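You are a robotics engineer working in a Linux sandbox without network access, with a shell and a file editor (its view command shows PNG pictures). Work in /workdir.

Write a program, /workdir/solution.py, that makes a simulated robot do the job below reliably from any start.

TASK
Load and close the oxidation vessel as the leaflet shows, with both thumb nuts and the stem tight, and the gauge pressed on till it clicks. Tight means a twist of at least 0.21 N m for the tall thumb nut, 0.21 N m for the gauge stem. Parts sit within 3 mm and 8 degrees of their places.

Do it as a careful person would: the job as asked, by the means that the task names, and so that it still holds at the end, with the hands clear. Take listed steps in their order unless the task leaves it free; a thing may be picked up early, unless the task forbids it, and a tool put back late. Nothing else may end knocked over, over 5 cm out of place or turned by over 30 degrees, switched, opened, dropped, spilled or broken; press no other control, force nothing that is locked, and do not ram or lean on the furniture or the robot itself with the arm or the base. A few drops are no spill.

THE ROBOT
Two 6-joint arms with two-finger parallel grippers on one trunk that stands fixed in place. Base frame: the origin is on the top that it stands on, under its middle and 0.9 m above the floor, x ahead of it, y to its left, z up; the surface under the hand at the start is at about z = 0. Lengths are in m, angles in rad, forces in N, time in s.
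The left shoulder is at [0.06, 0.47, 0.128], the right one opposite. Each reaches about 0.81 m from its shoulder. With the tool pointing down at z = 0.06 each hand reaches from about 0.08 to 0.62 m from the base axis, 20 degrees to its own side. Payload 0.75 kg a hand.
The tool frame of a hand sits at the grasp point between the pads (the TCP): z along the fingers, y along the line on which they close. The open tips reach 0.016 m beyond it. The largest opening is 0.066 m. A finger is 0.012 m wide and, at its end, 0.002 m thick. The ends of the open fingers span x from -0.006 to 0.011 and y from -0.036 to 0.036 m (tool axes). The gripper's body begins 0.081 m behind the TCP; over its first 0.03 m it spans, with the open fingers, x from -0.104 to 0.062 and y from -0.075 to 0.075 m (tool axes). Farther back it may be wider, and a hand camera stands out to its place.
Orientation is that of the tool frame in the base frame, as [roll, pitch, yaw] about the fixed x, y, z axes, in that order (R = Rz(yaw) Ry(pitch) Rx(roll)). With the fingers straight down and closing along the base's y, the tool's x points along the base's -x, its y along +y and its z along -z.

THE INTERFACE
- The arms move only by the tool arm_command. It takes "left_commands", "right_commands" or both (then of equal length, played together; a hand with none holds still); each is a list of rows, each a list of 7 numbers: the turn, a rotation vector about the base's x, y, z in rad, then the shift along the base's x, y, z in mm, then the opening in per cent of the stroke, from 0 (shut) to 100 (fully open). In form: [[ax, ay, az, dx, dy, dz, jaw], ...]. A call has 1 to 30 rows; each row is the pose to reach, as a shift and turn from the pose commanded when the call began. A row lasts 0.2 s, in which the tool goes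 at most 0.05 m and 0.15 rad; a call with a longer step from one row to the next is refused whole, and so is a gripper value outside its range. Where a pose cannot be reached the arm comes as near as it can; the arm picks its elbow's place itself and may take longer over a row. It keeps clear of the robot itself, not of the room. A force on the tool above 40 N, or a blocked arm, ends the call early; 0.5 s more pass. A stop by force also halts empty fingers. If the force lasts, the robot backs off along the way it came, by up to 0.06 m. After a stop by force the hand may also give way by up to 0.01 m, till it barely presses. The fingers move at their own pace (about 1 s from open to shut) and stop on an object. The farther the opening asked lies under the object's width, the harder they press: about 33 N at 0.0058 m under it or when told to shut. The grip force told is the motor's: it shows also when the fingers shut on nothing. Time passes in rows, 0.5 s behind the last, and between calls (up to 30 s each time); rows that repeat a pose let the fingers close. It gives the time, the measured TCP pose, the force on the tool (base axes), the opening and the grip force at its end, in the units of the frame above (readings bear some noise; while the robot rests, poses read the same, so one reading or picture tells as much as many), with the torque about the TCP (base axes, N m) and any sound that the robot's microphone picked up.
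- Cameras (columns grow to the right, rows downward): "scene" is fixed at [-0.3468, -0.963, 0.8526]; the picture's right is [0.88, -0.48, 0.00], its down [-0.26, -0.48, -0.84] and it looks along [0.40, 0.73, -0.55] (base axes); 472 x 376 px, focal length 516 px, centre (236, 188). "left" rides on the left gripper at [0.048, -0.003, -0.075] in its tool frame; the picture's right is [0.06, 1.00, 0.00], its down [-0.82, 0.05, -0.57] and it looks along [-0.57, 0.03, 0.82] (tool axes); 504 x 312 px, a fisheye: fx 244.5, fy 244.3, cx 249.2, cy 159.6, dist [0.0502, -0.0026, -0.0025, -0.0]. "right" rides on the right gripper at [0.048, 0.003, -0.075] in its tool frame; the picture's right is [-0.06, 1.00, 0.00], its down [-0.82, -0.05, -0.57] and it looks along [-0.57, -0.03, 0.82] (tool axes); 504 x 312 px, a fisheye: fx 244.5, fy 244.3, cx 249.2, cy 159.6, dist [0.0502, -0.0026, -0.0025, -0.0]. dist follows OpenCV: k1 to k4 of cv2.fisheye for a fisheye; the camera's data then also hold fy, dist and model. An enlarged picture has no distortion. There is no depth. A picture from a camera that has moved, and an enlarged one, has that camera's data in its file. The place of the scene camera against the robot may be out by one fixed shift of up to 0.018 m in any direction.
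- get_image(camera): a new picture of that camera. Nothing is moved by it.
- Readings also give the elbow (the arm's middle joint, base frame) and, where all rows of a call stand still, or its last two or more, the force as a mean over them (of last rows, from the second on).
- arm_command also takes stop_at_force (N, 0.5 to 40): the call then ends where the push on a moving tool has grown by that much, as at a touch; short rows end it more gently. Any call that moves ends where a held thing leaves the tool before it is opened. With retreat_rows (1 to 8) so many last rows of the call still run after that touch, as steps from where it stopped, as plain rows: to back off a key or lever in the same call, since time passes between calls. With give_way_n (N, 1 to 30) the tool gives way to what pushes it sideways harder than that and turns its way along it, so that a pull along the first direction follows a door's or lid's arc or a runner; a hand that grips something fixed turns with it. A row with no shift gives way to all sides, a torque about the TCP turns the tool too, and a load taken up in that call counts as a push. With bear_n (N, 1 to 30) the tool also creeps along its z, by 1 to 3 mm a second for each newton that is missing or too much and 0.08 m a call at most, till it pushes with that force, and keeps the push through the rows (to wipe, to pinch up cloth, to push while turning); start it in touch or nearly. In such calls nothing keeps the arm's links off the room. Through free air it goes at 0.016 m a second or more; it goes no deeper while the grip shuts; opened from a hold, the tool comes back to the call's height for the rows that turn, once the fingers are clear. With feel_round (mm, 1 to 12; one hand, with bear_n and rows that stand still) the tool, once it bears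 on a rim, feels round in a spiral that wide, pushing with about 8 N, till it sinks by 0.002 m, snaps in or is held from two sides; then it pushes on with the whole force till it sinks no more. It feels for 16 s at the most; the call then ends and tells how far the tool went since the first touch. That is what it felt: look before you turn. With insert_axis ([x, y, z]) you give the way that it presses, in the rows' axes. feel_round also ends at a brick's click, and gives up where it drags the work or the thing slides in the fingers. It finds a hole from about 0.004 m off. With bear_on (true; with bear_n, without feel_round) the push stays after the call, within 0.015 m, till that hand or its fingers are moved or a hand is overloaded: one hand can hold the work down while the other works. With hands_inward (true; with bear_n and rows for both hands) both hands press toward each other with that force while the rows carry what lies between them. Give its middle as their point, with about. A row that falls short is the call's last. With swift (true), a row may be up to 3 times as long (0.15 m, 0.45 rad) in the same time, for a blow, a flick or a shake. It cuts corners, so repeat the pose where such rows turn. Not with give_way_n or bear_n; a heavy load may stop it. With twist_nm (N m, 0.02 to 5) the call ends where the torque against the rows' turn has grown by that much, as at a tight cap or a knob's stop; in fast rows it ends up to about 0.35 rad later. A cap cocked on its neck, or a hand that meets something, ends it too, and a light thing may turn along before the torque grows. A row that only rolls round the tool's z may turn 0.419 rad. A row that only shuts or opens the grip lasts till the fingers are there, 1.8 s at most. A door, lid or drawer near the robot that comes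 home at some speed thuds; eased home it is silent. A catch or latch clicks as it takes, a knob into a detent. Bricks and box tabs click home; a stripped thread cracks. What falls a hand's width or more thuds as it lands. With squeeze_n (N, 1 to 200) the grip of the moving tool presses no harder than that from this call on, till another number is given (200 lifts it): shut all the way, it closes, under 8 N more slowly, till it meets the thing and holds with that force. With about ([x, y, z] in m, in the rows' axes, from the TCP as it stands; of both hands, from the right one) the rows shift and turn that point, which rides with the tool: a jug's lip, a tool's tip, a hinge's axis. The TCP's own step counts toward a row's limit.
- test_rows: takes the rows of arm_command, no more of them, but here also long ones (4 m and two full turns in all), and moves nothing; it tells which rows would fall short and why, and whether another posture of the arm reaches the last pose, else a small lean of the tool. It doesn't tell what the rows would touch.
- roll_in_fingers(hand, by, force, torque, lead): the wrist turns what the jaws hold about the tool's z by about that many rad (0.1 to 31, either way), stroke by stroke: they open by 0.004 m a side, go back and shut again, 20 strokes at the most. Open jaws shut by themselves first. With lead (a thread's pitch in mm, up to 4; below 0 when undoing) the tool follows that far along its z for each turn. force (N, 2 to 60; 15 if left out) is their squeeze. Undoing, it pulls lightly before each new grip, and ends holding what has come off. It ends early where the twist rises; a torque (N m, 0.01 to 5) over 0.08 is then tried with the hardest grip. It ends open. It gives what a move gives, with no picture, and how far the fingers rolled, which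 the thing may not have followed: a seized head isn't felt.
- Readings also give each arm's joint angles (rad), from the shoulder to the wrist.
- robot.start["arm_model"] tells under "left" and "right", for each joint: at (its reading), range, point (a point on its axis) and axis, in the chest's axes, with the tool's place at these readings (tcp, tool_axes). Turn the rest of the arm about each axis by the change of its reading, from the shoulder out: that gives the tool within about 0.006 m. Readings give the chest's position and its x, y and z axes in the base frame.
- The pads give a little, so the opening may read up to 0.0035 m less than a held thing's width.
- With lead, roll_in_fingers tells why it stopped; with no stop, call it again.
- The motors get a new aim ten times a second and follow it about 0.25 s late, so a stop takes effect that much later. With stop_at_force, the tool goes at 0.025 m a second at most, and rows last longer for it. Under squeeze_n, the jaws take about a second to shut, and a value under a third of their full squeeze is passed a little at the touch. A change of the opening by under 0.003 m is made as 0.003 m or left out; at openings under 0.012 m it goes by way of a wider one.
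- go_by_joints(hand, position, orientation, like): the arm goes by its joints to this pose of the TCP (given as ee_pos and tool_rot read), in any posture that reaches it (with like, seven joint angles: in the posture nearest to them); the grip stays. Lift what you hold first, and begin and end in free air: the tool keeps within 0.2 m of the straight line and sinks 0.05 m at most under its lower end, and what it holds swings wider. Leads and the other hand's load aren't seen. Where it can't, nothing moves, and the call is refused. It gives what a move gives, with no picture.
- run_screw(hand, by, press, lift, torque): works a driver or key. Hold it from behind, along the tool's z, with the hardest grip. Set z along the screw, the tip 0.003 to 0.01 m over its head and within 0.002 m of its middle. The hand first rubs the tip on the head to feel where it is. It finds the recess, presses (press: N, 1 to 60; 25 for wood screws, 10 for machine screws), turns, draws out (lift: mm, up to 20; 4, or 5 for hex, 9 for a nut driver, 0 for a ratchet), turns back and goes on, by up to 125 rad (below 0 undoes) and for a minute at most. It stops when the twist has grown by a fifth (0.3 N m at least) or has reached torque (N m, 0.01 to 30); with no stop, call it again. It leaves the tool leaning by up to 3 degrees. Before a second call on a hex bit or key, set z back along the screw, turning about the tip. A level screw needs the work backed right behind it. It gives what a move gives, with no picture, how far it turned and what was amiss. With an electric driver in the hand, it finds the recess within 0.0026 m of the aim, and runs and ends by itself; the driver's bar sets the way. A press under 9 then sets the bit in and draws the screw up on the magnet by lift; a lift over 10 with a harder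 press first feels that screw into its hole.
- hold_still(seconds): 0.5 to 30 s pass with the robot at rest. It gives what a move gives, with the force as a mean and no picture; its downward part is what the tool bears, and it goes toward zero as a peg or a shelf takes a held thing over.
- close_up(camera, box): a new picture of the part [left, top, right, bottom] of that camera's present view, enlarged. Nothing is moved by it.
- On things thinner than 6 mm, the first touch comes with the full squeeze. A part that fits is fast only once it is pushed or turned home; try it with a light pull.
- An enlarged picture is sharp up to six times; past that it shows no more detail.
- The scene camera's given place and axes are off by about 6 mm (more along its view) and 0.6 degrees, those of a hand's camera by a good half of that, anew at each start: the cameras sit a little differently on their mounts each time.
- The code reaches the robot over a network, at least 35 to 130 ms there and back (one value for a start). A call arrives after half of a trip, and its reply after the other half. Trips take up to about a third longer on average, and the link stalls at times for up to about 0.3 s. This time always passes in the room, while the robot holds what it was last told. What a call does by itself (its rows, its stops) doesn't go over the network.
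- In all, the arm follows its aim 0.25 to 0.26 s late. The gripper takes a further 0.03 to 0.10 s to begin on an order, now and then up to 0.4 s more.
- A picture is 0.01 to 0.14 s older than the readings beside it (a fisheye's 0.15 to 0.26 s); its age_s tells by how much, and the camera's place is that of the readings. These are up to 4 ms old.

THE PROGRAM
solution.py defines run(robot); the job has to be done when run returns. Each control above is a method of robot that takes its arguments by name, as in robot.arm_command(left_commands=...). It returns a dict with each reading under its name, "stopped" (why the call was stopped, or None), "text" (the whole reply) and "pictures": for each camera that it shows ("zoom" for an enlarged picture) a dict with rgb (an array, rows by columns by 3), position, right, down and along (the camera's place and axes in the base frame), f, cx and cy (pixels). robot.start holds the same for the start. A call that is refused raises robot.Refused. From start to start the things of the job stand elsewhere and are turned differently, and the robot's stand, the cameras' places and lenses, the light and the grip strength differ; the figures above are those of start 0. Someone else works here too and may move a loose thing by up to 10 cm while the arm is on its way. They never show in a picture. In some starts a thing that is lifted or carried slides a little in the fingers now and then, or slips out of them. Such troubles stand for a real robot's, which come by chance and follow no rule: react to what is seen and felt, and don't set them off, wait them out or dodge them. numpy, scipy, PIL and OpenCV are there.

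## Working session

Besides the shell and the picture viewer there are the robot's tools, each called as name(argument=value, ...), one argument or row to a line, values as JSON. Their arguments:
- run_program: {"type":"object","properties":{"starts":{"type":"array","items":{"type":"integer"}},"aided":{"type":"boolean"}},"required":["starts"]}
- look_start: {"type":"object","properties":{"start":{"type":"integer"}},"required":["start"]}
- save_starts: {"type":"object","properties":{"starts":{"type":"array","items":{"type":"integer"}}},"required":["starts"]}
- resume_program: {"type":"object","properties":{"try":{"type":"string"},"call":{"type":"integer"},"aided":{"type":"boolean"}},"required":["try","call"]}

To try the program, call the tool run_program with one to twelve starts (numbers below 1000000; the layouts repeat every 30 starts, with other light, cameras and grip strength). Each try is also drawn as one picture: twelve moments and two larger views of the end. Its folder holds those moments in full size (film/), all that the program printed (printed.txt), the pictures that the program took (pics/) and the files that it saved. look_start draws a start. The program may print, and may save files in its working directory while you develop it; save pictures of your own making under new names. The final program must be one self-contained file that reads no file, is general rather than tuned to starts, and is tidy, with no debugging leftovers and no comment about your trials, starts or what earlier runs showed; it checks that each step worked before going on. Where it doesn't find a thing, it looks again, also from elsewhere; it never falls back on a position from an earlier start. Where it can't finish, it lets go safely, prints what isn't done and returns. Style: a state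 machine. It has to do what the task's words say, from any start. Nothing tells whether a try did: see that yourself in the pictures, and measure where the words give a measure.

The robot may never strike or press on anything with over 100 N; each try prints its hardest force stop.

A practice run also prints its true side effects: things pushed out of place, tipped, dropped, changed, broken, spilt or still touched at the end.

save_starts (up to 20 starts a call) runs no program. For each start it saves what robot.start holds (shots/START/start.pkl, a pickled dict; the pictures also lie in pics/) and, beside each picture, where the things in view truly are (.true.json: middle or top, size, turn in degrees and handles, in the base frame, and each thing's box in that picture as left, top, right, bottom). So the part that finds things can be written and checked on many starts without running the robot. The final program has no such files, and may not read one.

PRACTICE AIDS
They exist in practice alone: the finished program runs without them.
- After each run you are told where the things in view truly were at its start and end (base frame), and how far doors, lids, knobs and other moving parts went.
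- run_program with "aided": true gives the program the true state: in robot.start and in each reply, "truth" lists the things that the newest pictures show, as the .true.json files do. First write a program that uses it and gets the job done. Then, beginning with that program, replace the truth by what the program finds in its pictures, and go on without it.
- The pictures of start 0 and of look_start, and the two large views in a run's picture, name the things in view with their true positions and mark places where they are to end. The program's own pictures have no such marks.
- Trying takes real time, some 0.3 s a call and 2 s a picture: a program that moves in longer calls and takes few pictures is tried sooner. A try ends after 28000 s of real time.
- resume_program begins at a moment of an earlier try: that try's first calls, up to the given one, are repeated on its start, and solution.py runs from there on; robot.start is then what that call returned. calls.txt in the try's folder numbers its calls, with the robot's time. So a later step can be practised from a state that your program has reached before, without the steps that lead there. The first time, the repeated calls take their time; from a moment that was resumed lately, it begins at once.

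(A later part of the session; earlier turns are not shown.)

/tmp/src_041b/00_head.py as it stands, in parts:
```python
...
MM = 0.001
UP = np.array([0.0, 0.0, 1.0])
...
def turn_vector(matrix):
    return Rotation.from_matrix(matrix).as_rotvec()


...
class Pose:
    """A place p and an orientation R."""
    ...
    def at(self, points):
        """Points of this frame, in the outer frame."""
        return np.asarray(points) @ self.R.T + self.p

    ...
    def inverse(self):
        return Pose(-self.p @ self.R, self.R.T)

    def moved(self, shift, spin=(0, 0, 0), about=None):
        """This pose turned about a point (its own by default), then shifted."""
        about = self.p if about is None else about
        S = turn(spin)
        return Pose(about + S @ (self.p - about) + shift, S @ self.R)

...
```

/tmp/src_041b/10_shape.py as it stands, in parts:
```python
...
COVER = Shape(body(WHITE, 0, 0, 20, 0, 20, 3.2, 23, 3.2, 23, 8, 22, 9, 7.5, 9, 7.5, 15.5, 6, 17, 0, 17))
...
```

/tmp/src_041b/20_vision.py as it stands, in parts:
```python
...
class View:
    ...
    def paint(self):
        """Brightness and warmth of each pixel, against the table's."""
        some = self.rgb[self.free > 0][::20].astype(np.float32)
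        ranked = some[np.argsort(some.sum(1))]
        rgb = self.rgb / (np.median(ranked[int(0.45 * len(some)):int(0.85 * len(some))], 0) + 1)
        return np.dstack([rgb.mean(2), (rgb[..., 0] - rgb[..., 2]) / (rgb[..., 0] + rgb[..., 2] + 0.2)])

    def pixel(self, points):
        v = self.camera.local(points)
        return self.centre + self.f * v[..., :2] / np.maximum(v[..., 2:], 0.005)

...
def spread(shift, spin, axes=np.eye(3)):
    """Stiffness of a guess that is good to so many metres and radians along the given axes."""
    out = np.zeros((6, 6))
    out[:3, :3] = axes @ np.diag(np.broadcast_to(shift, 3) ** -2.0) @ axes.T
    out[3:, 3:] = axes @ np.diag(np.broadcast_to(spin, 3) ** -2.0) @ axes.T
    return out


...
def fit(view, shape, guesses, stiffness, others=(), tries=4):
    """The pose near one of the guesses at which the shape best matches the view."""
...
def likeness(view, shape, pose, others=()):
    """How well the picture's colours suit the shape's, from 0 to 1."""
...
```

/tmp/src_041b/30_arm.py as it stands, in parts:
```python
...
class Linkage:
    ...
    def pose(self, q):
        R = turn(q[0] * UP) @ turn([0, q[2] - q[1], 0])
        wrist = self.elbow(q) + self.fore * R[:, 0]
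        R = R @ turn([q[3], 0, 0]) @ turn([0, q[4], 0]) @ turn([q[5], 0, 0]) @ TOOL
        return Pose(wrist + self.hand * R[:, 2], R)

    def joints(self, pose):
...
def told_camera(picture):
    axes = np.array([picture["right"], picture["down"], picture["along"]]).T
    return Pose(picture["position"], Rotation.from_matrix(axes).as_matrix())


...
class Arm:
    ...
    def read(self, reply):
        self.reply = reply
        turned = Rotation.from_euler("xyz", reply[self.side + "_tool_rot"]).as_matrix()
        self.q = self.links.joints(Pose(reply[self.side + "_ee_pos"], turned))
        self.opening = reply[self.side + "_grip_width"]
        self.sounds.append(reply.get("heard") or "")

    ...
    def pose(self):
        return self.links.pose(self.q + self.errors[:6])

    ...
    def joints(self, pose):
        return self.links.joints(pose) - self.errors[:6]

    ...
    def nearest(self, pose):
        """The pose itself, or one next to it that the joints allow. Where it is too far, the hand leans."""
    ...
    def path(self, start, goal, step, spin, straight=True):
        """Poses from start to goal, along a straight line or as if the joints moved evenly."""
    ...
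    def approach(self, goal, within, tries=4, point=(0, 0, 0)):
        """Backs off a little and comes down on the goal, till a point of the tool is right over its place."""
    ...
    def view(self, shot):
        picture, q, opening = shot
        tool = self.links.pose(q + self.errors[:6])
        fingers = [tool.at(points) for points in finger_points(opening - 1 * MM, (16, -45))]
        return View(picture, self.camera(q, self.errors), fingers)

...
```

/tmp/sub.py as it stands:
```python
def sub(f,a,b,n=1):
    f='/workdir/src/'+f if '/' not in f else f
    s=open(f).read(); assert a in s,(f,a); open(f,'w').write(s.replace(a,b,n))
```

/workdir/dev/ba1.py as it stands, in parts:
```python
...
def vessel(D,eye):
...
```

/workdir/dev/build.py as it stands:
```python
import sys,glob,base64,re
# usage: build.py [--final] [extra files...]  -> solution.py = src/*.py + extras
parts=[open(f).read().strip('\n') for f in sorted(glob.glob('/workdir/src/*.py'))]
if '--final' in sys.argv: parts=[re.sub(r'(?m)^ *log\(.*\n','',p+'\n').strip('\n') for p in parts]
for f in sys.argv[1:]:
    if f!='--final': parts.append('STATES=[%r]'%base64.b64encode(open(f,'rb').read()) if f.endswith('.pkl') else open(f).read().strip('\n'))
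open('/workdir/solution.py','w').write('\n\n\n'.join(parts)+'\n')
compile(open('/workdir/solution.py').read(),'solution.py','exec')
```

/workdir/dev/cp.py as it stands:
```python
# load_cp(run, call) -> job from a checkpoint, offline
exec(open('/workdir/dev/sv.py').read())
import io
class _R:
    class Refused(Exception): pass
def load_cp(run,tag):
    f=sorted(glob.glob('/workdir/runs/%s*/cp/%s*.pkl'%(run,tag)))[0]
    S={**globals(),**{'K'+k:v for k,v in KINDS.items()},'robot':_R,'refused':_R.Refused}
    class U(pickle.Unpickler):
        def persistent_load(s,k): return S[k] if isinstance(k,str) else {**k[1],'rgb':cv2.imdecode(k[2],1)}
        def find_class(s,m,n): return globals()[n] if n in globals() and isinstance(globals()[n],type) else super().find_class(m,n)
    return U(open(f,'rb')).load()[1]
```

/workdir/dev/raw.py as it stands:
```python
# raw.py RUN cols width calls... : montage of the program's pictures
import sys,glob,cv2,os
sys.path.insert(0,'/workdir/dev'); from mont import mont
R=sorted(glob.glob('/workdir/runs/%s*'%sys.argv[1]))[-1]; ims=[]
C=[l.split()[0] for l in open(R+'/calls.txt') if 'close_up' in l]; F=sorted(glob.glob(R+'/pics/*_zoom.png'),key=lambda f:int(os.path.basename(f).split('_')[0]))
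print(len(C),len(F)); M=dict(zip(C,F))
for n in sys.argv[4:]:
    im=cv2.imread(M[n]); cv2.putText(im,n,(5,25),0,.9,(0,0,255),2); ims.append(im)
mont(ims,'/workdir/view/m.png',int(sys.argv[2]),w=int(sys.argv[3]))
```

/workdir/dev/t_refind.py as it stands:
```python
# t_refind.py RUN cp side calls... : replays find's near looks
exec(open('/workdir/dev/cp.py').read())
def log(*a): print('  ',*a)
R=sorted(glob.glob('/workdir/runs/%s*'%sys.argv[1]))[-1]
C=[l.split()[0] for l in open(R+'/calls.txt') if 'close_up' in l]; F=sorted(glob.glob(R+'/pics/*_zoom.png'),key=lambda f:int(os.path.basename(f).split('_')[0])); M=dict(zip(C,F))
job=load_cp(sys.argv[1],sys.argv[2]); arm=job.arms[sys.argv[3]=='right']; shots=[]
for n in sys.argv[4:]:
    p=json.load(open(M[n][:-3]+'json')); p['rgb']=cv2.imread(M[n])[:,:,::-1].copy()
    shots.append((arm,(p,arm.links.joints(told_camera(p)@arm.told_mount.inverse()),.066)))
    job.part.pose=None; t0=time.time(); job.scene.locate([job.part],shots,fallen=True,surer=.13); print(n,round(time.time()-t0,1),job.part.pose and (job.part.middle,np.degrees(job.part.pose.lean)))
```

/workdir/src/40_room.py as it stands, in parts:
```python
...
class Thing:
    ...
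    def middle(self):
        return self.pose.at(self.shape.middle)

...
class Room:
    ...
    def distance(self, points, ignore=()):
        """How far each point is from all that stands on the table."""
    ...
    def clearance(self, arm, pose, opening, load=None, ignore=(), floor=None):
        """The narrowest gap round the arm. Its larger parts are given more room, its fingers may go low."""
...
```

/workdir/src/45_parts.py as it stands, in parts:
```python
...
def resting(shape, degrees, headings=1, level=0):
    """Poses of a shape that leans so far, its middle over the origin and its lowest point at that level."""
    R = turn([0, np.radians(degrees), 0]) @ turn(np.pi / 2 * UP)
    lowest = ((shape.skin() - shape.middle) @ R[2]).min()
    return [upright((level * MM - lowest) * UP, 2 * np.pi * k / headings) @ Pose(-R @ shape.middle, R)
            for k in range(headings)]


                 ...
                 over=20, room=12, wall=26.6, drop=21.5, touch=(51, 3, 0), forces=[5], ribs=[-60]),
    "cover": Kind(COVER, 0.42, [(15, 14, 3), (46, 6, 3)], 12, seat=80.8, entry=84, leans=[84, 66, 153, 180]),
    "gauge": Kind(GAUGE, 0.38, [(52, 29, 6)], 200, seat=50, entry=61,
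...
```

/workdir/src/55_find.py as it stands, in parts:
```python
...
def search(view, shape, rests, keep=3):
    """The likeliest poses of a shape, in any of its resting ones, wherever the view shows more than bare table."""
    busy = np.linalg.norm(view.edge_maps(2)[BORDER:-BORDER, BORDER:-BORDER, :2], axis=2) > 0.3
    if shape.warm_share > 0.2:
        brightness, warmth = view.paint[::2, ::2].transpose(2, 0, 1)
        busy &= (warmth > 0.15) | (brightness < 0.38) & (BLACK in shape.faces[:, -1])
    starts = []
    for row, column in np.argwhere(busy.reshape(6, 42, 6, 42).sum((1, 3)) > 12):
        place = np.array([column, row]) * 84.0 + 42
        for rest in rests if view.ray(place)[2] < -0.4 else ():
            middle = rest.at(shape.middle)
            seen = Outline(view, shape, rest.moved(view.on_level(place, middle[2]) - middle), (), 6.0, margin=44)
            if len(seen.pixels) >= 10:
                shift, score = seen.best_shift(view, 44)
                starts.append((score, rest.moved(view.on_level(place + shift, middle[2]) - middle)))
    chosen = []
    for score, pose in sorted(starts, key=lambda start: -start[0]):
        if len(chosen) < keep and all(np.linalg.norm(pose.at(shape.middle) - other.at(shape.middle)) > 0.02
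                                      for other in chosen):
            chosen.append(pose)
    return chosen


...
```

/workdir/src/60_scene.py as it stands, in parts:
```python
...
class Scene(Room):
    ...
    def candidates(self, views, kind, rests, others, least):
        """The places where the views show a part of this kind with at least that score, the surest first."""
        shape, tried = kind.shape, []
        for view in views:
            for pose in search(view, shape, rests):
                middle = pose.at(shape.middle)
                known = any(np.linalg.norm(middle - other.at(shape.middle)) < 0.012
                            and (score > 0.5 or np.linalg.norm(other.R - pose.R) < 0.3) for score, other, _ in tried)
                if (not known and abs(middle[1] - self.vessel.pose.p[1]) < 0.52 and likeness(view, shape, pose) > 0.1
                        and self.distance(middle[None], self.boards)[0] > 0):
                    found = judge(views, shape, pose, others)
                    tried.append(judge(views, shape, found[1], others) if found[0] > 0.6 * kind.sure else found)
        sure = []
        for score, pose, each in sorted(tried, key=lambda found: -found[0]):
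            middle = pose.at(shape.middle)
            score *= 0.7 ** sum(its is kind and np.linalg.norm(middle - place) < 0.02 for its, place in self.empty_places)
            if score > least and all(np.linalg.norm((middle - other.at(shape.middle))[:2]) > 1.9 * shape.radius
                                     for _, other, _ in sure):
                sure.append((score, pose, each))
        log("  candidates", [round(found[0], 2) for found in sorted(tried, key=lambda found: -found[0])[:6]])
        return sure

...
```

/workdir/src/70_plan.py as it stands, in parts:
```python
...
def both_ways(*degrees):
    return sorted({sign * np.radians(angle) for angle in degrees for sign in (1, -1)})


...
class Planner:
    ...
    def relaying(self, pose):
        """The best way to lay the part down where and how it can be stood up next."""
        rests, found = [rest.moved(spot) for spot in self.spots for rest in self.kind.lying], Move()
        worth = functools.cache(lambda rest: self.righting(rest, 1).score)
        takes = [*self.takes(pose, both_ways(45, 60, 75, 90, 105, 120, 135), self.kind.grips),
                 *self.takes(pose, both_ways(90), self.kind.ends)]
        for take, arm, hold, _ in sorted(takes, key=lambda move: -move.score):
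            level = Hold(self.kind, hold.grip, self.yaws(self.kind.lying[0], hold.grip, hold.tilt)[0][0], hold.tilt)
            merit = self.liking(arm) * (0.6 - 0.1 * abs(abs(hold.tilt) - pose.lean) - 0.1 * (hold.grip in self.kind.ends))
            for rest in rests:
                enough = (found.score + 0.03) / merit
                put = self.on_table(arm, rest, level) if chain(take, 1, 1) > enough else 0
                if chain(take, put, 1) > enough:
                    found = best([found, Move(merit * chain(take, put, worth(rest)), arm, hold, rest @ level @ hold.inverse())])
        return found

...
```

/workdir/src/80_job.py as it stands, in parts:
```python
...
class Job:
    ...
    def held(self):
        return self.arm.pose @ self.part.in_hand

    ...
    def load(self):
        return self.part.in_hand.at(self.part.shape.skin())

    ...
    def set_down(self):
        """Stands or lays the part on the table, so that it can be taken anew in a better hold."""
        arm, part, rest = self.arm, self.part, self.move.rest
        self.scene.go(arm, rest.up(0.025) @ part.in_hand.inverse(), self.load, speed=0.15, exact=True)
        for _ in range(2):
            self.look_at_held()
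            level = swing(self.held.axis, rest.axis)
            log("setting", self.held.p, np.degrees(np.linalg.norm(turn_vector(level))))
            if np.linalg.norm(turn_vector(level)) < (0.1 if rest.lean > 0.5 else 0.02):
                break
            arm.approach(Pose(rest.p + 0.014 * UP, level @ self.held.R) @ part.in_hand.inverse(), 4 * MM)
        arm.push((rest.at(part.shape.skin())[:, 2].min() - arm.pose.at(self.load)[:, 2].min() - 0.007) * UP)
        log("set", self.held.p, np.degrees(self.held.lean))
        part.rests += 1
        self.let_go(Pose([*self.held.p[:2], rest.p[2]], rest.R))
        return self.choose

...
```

View /workdir/view/m.png

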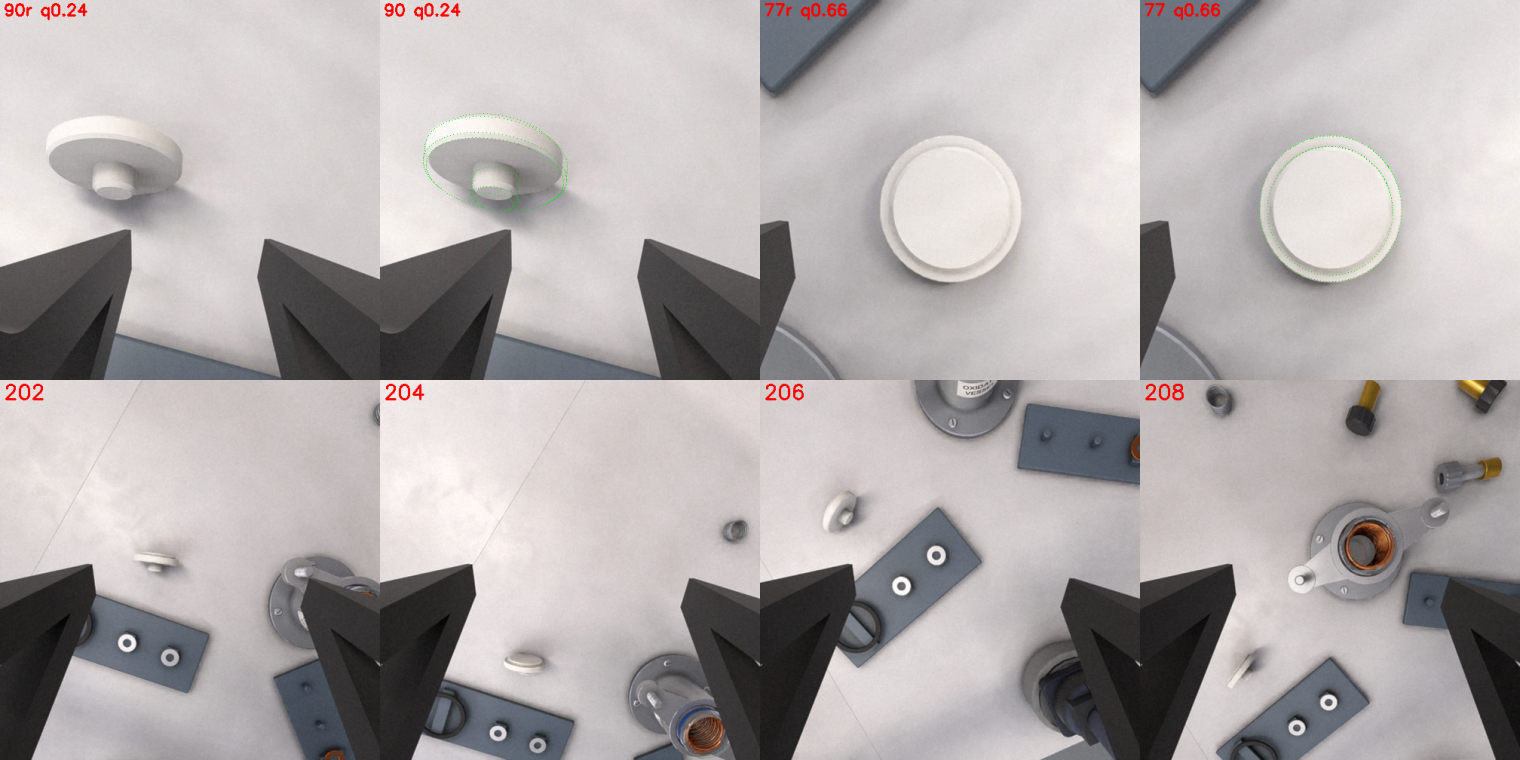

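```bash
cd /workdir && export OMP_NUM_THREADS=1 OPENBLAS_NUM_THREADS=1 && cat > /tmp/a2.py <<'EOF'
exec(open('/workdir/dev/cp.py').read())
R='/workdir/runs/042_start33'
C=[l.split()[0] for l in open(R+'/calls.txt') if 'close_up' in l]; F=sorted(glob.glob(R+'/pics/*_zoom.png'),key=lambda f:int(os.path.basename(f).split('_')[0])); M=dict(zip(C,F))
job=load_cp('042_start33','0200_find'); arm=job.arms[0]
for n in '197 202 204 206 208 210'.split():
    p=json.load(open(M[n][:-3]+'json')); p['rgb']=cv2.imread(M[n])[:,:,::-1].copy()
    v=arm.view((p,arm.links.joints(told_camera(p)@arm.told_mount.inverse()),.066))
    G=[r.moved([.278,.141,0]) for r in resting(COVER,90,28)]
    f=fit(v,COVER,G,spread(.005,(.1,.1,.1)),tries=8)
    px=v.pixel(f.pose.at(COVER.middle)).round().astype(int)
    print(n,'q %.2f n %d'%(f.quality,f.count),f.pose.at(COVER.middle),np.degrees(f.pose.lean).round(),f.pose.axis,'like %.2f'%likeness(v,COVER,f.pose),np.median(v.paint[px[1]-8:px[1]+8,px[0]-8:px[0]+8].reshape(-1,2),0), [(s.at(COVER.middle).round(3),np.degrees(s.lean).round()) for s in search(v,COVER,job.part.kind.standing+job.part.kind.fallen)][:2])
EOF
python3 /tmp/a2.py
```

```text
197 q 0.61 n 395 [0.2779 0.1392 0.0228] 90.0 [-0.9015 -0.4327  0.0003] like 0.42 [0.7528 0.0082] [(array([0.278, 0.139, 0.022]), np.float64(66.0)), (array([0.23 , 0.122, 0.022]), np.float64(84.0))]
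202 q 0.49 n 176 [0.275  0.1429 0.0226] 90.0 [-0.9037 -0.4281 -0.0048] like 1.00 [1.0284 0.0062] [(array([0.23 , 0.062, 0.011]), np.float64(153.0)), (array([ 0.264, -0.056,  0.022]), np.float64(66.0))]
204 q 0.54 n 147 [0.2789 0.1398 0.0219] 93.0 [-0.8962 -0.4411 -0.0473] like 0.38 [0.8428 0.0177] [(array([ 0.321, -0.09 ,  0.011]), np.float64(153.0)), (array([0.172, 0.179, 0.011]), np.float64(153.0))]
206 q 0.43 n 143 [0.2757 0.1377 0.0195] 93.0 [-0.8897 -0.4532 -0.0555] like 0.37 [0.7805 0.0077] [(array([0.165, 0.185, 0.011]), np.float64(153.0)), (array([0.281, 0.134, 0.011]), np.float64(153.0))]
208 q 0.59 n 168 [0.278  0.1406 0.0216] 90.0 [-0.906  -0.4233 -0.0043] like 1.00 [0.9392 0.0193] [(array([ 0.337, -0.043,  0.008]), np.float64(180.0)), (array([0.182, 0.18 , 0.011]), np.float64(153.0))]
210 q 0.65 n 170 [0.2782 0.1408 0.0223] 89.0 [-0.9012 -0.4333  0.0123] like 1.00 [1.0241 0.0077] [(array([0.17 , 0.19 , 0.011]), np.float64(153.0)), (array([0.167, 0.22 , 0.022]), np.float64(84.0))]
```

```bash
cd /workdir && export OMP_NUM_THREADS=1 OPENBLAS_NUM_THREADS=1 && cat > /tmp/e4.py <<'EOF'
exec(open('/tmp/sub.py').read())
sub('55_find.py','''    for score, pose in sorted(starts, key=lambda start: -start[0]):
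        if len(chosen) < keep and all(np.linalg.norm(pose.at(shape.middle) - other.at(shape.middle)) > 0.02
                                      for other in chosen):
            chosen.append(pose)
''','''    for _, pose in sorted(starts, key=lambda start: -start[0])[:12 + 3 * len(rests)]:
        new = all(np.linalg.norm(pose.at(shape.middle) - other.at(shape.middle)) > 0.02 for other in chosen)
        if new and len(chosen) < keep and likeness(view, shape, pose) > 0.1:
            chosen.append(pose)
''')
sub('60_scene.py','''                if (not known and abs(middle[1] - self.vessel.pose.p[1]) < 0.52 and likeness(view, shape, pose) > 0.1
                        and self.distance(middle[None], self.boards)[0] > 0):
''','''                free = abs(middle[1] - self.vessel.pose.p[1]) < 0.52 and self.distance(middle[None], self.boards)[0] > 0
                if free and not known:
''')
sub('45_parts.py','leans=[84, 66, 153, 180]','leans=[74, 90, 153, 180]')
sub('70_plan.py','both_ways(45, 60, 75, 90, 105, 120, 135)','both_ways(45, 60, 75, 90, 105, 120, 128, 135)')
EOF
python3 /tmp/e4.py; python3 dev/t_refind.py 042_start33 0200_find left 202 204 206 208 210 | grep -v located; python3 dev/t_refind.py 041_start110 0494_find right 496 498 | grep -v located; (ALL=1 timeout 400 python3 dev/fuzz2.py 0 6 4 cover > /tmp/fz0.txt 2>&1 & ALL=1 timeout 400 python3 dev/fuzz2.py 3 6 4 cover > /tmp/fz1.txt 2>&1; wait); cat /tmp/fz0.txt /tmp/fz1.txt | cut -c1-200 | grep "cover 180\|cover 153\|^("
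```

```text
     candidates [np.float64(0.18), np.float64(0.05), np.float64(0.03)]
202 1.1 None
     candidates [np.float64(0.1), np.float64(0.1), np.float64(0.08), np.float64(0.05), np.float64(0.04), np.float64(0.03)]
204 2.0 None
     candidates [np.float64(0.13), np.float64(0.11), np.float64(0.1), np.float64(0.09), np.float64(0.06), np.float64(0.05)]
206 3.3 None
     candidates [np.float64(0.14), np.float64(0.11), np.float64(0.11), np.float64(0.11), np.float64(0.1), np.float64(0.07)]
208 4.7 None
     candidates [np.float64(0.14), np.float64(0.12), np.float64(0.12), np.float64(0.11), np.float64(0.11), np.float64(0.08)]
210 5.6 None
     candidates [np.float64(0.03), np.float64(0.03)]
496 0.4 None
     candidates [np.float64(0.47), np.float64(0.03), np.float64(0.03), np.float64(0.03)]
498 0.8 (array([ 0.1407, -0.0252,  0.0169]), np.float64(0.08655303928547307))
ok  0 cover 180 [0.327 0.052 0.008] gap 44 head 6 vessel [ 0.24 -0.03] ['l 0.12 t-135R74', 'l 0.49 t-45']
ok  0 cover 153 [0.411 0.103 0.011] gap 57 head -33 vessel [ 0.24 -0.03] ['l 0.19 t-128R74', 'l 0.79 t44R0', 'l 0.80 t0']
ok  0 cover 153 [0.403 0.144 0.011] gap 70 head -14 vessel [ 0.24 -0.03] ['l 0.41 t-128R74', 'l 0.51 t-45']
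ok  6 cover 153 [0.419 0.154 0.011] gap 79 head 4 vessel [ 0.34 -0.03] ['l 0.36 t-128R74', 'r 0.60 t-45']
ok  6 cover 180 [0.365 0.147 0.008] gap 27 head -19 vessel [ 0.34 -0.03] ['l 0.12 t-135R74', 'l 0.43 t44R0', 'l 0.76 t-15']
ok  6 cover 180 [0.341 0.147 0.008] gap 9 head -161 vessel [ 0.34 -0.03] ['l 0.12 t-135R74', 'l 0.43 t44R0', 'l 0.76 t-15']
ok  12 cover 153 [0.419 0.072 0.011] gap 44 head 92 vessel [0.29 0.02] ['l 0.50 t-128R74', 'l 0.62 t-30']
ok  12 cover 153 [0.374 0.006 0.011] gap 10 head -100 vessel [0.29 0.02] ['r 0.19 t-128R74', 'l 0.71 t-30']
ok  12 cover 180 [ 0.413 -0.045  0.008] gap 22 head -95 vessel [0.29 0.02] ['l 0.11 t-135R74', 'l 0.57 t-30']
ok  18 cover 180 [0.401 0.092 0.008] gap 8 head -134 vessel [0.29 0.12] ['l 0.14 t-135R74', 'l 0.76 t-30']
ok  18 cover 153 [0.374 0.21  0.011] gap 50 head -64 vessel [0.29 0.12] ['l 0.38 t-128R74', 'l 0.58 t-45']
ok  18 cover 153 [0.363 0.166 0.011] gap 15 head -109 vessel [0.29 0.12] ['l 0.10 t-135R74', 'l 0.58 t-45']
BAD 24 cover 153 [0.352 0.068 0.011] gap 30 head -66 vessel [ 0.34 -0.03] ['NONE', 'NONE']
('cover', 74) {'ok': 2}
('cover', 90) {'ok': 5}
('cover', 153) {'ok': 7, 'BAD': 1}
('cover', 180) {'ok': 5}
ok  3 cover 180 [0.322 0.099 0.008] gap 56 head 157 vessel [ 0.34 -0.03] ['l 0.12 t-135R74', 'l 0.53 t-30']
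ok  3 cover 180 [0.379 0.194 0.008] gap 140 head 30 vessel [ 0.34 -0.03] ['l 0.12 t-135R74', 'l 0.53 t-30']
ok  9 cover 180 [0.032 0.154 0.008] gap 37 head -166 vessel [0.19 0.02] ['l 0.13 t-135R74', 'l 0.76 t-30']
ok  9 cover 180 [0.313 0.063 0.008] gap 43 head 127 vessel [0.19 0.02] ['r 0.10 t-135R74', 'l 0.41 t-30']
ok  15 cover 180 [0.412 0.206 0.008] gap 64 head -47 vessel [0.34 0.07] ['l 0.12 t-135R74', 'l 0.66 t44R0', 'l 1.00 t0']
ok  15 cover 153 [0.414 0.287 0.011] gap 83 head -3 vessel [0.34 0.07] ['l 0.53 t-128R74', 'l 0.96 t44R0', 'l 1.00 t0']
ok  21 cover 180 [0.461 0.066 0.008] gap 30 head -45 vessel [0.28 0.02] ['l 0.12 t-135R74', 'l 0.90 t44R0', 'l 0.98 t0']
ok  27 cover 153 [0.393 0.191 0.011] gap 13 head -119 vessel [0.35 0.07] ['l 0.12 t-135R74', 'l 0.65 t-45']
('cover', 74) {'ok': 7}
('cover', 90) {'ok': 5}
('cover', 153) {'ok': 2}
('cover', 180) {'ok': 6}
```

```bash
cd /workdir && export OMP_NUM_THREADS=1 OPENBLAS_NUM_THREADS=1 && cat > /tmp/e5.py <<'EOF'
exec(open('/tmp/sub.py').read())
sub('45_parts.py','leans=[74, 90, 153, 180]','leans=[78, 64, 153, 180]')
sub('55_find.py','(brightness < 0.38)','(brightness < 0.5)')
EOF
python3 /tmp/e5.py; python3 dev/t_refind.py 041_start110 0494_find right 496 | grep -v located; cp -r cal /tmp/cal_bak; (python3 dev/t_find.py 0 2 > /tmp/tf0.txt & python3 dev/t_find.py 1 2 > /tmp/tf1.txt; wait); cat /tmp/tf0.txt /tmp/tf1.txt | tr '\n' ';'
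```

```text
     candidates [np.float64(0.52), np.float64(0.03), np.float64(0.03)]
496 0.7 (array([ 0.1407, -0.0252,  0.0168]), np.float64(0.10555996601139152))
0 16 [];2 17 [];4 17 [];6 17 [];8 18 [];10 19 ['liner MISSING'];12 17 [];14 16 ['coil [-14.  -2.  -4.] 1/0'];16 18 [];18 19 [];20 19 [];22 17 ['head [13.  1. -1.] 0/0', 'nut [14. -2. -5.] 89/96', 'gasket [13.  0. -1.] 0/0'];24 20 [];26 17 [];28 18 [];1 17 ['nut [-0. -0. -3.] 76/60'];3 16 [];5 16 [];7 16 [];9 17 [];11 15 [];13 17 [];15 17 [];17 20 [];19 19 [];21 17 [];23 19 [];25 18 [];27 19 [];29 20 [];
```

```bash
cd /workdir && export OMP_NUM_THREADS=1 OPENBLAS_NUM_THREADS=1 && cat > /tmp/e6.py <<'EOF'
exec(open('/tmp/sub.py').read())
sub('80_job.py','''            if np.linalg.norm(turn_vector(level)) < (0.1 if rest.lean > 0.5 else 0.02):
                break
            arm.approach(Pose(rest.p + 0.014 * UP, level @ self.held.R) @ part.in_hand.inverse(), 4 * MM)
''','''            goal = arm.nearest(Pose(rest.p + 0.014 * UP, level @ self.held.R) @ part.in_hand.inverse())
            if (np.linalg.norm(turn_vector(level)) < (0.07 if rest.lean > 0.5 else 0.02)
                    or self.scene.clearance(arm, goal, arm.opening) < 0):
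                break
            arm.approach(goal, 4 * MM)
''')
EOF
python3 /tmp/e6.py; (timeout 570 python3 dev/mock.py 0 2 > /tmp/mock0.txt 2>&1 & timeout 570 python3 dev/mock.py 1 2 > /tmp/mock1.txt 2>&1; wait); cat /tmp/mock0.txt /tmp/mock1.txt | grep -v "^   sim" | grep -v "^== [0-9]* The vessel is loaded" | cut -c1-200; cat /tmp/mock?.txt | grep -c loaded
```

```text
== 2 [way carry cover 0.005 ] The vessel is loaded and closed.
== 10 [way set_down nut 0.005 ] The vessel is loaded and closed.
== 18 [way carry liner 0.005 ] The vessel is loaded and closed.
== 22 [way set_down stem 0.005 ] The vessel is loaded and closed.
== 11 [way carry gauge 0.005 ] The vessel is loaded and closed.
== 17 [way set_down stem 0.005 ] The vessel is loaded and closed.
== 21 [way set_down stem 0.005 ] The vessel is loaded and closed.
== 25 [way set_down stem 0.0 ] The vessel is loaded and closed.
30
```

```bash
cd /workdir && python3 dev/build.py exp/hooks.py && rm -rf /tmp/src_043 && cp -r src /tmp/src_043
```

```text
(no output)
```

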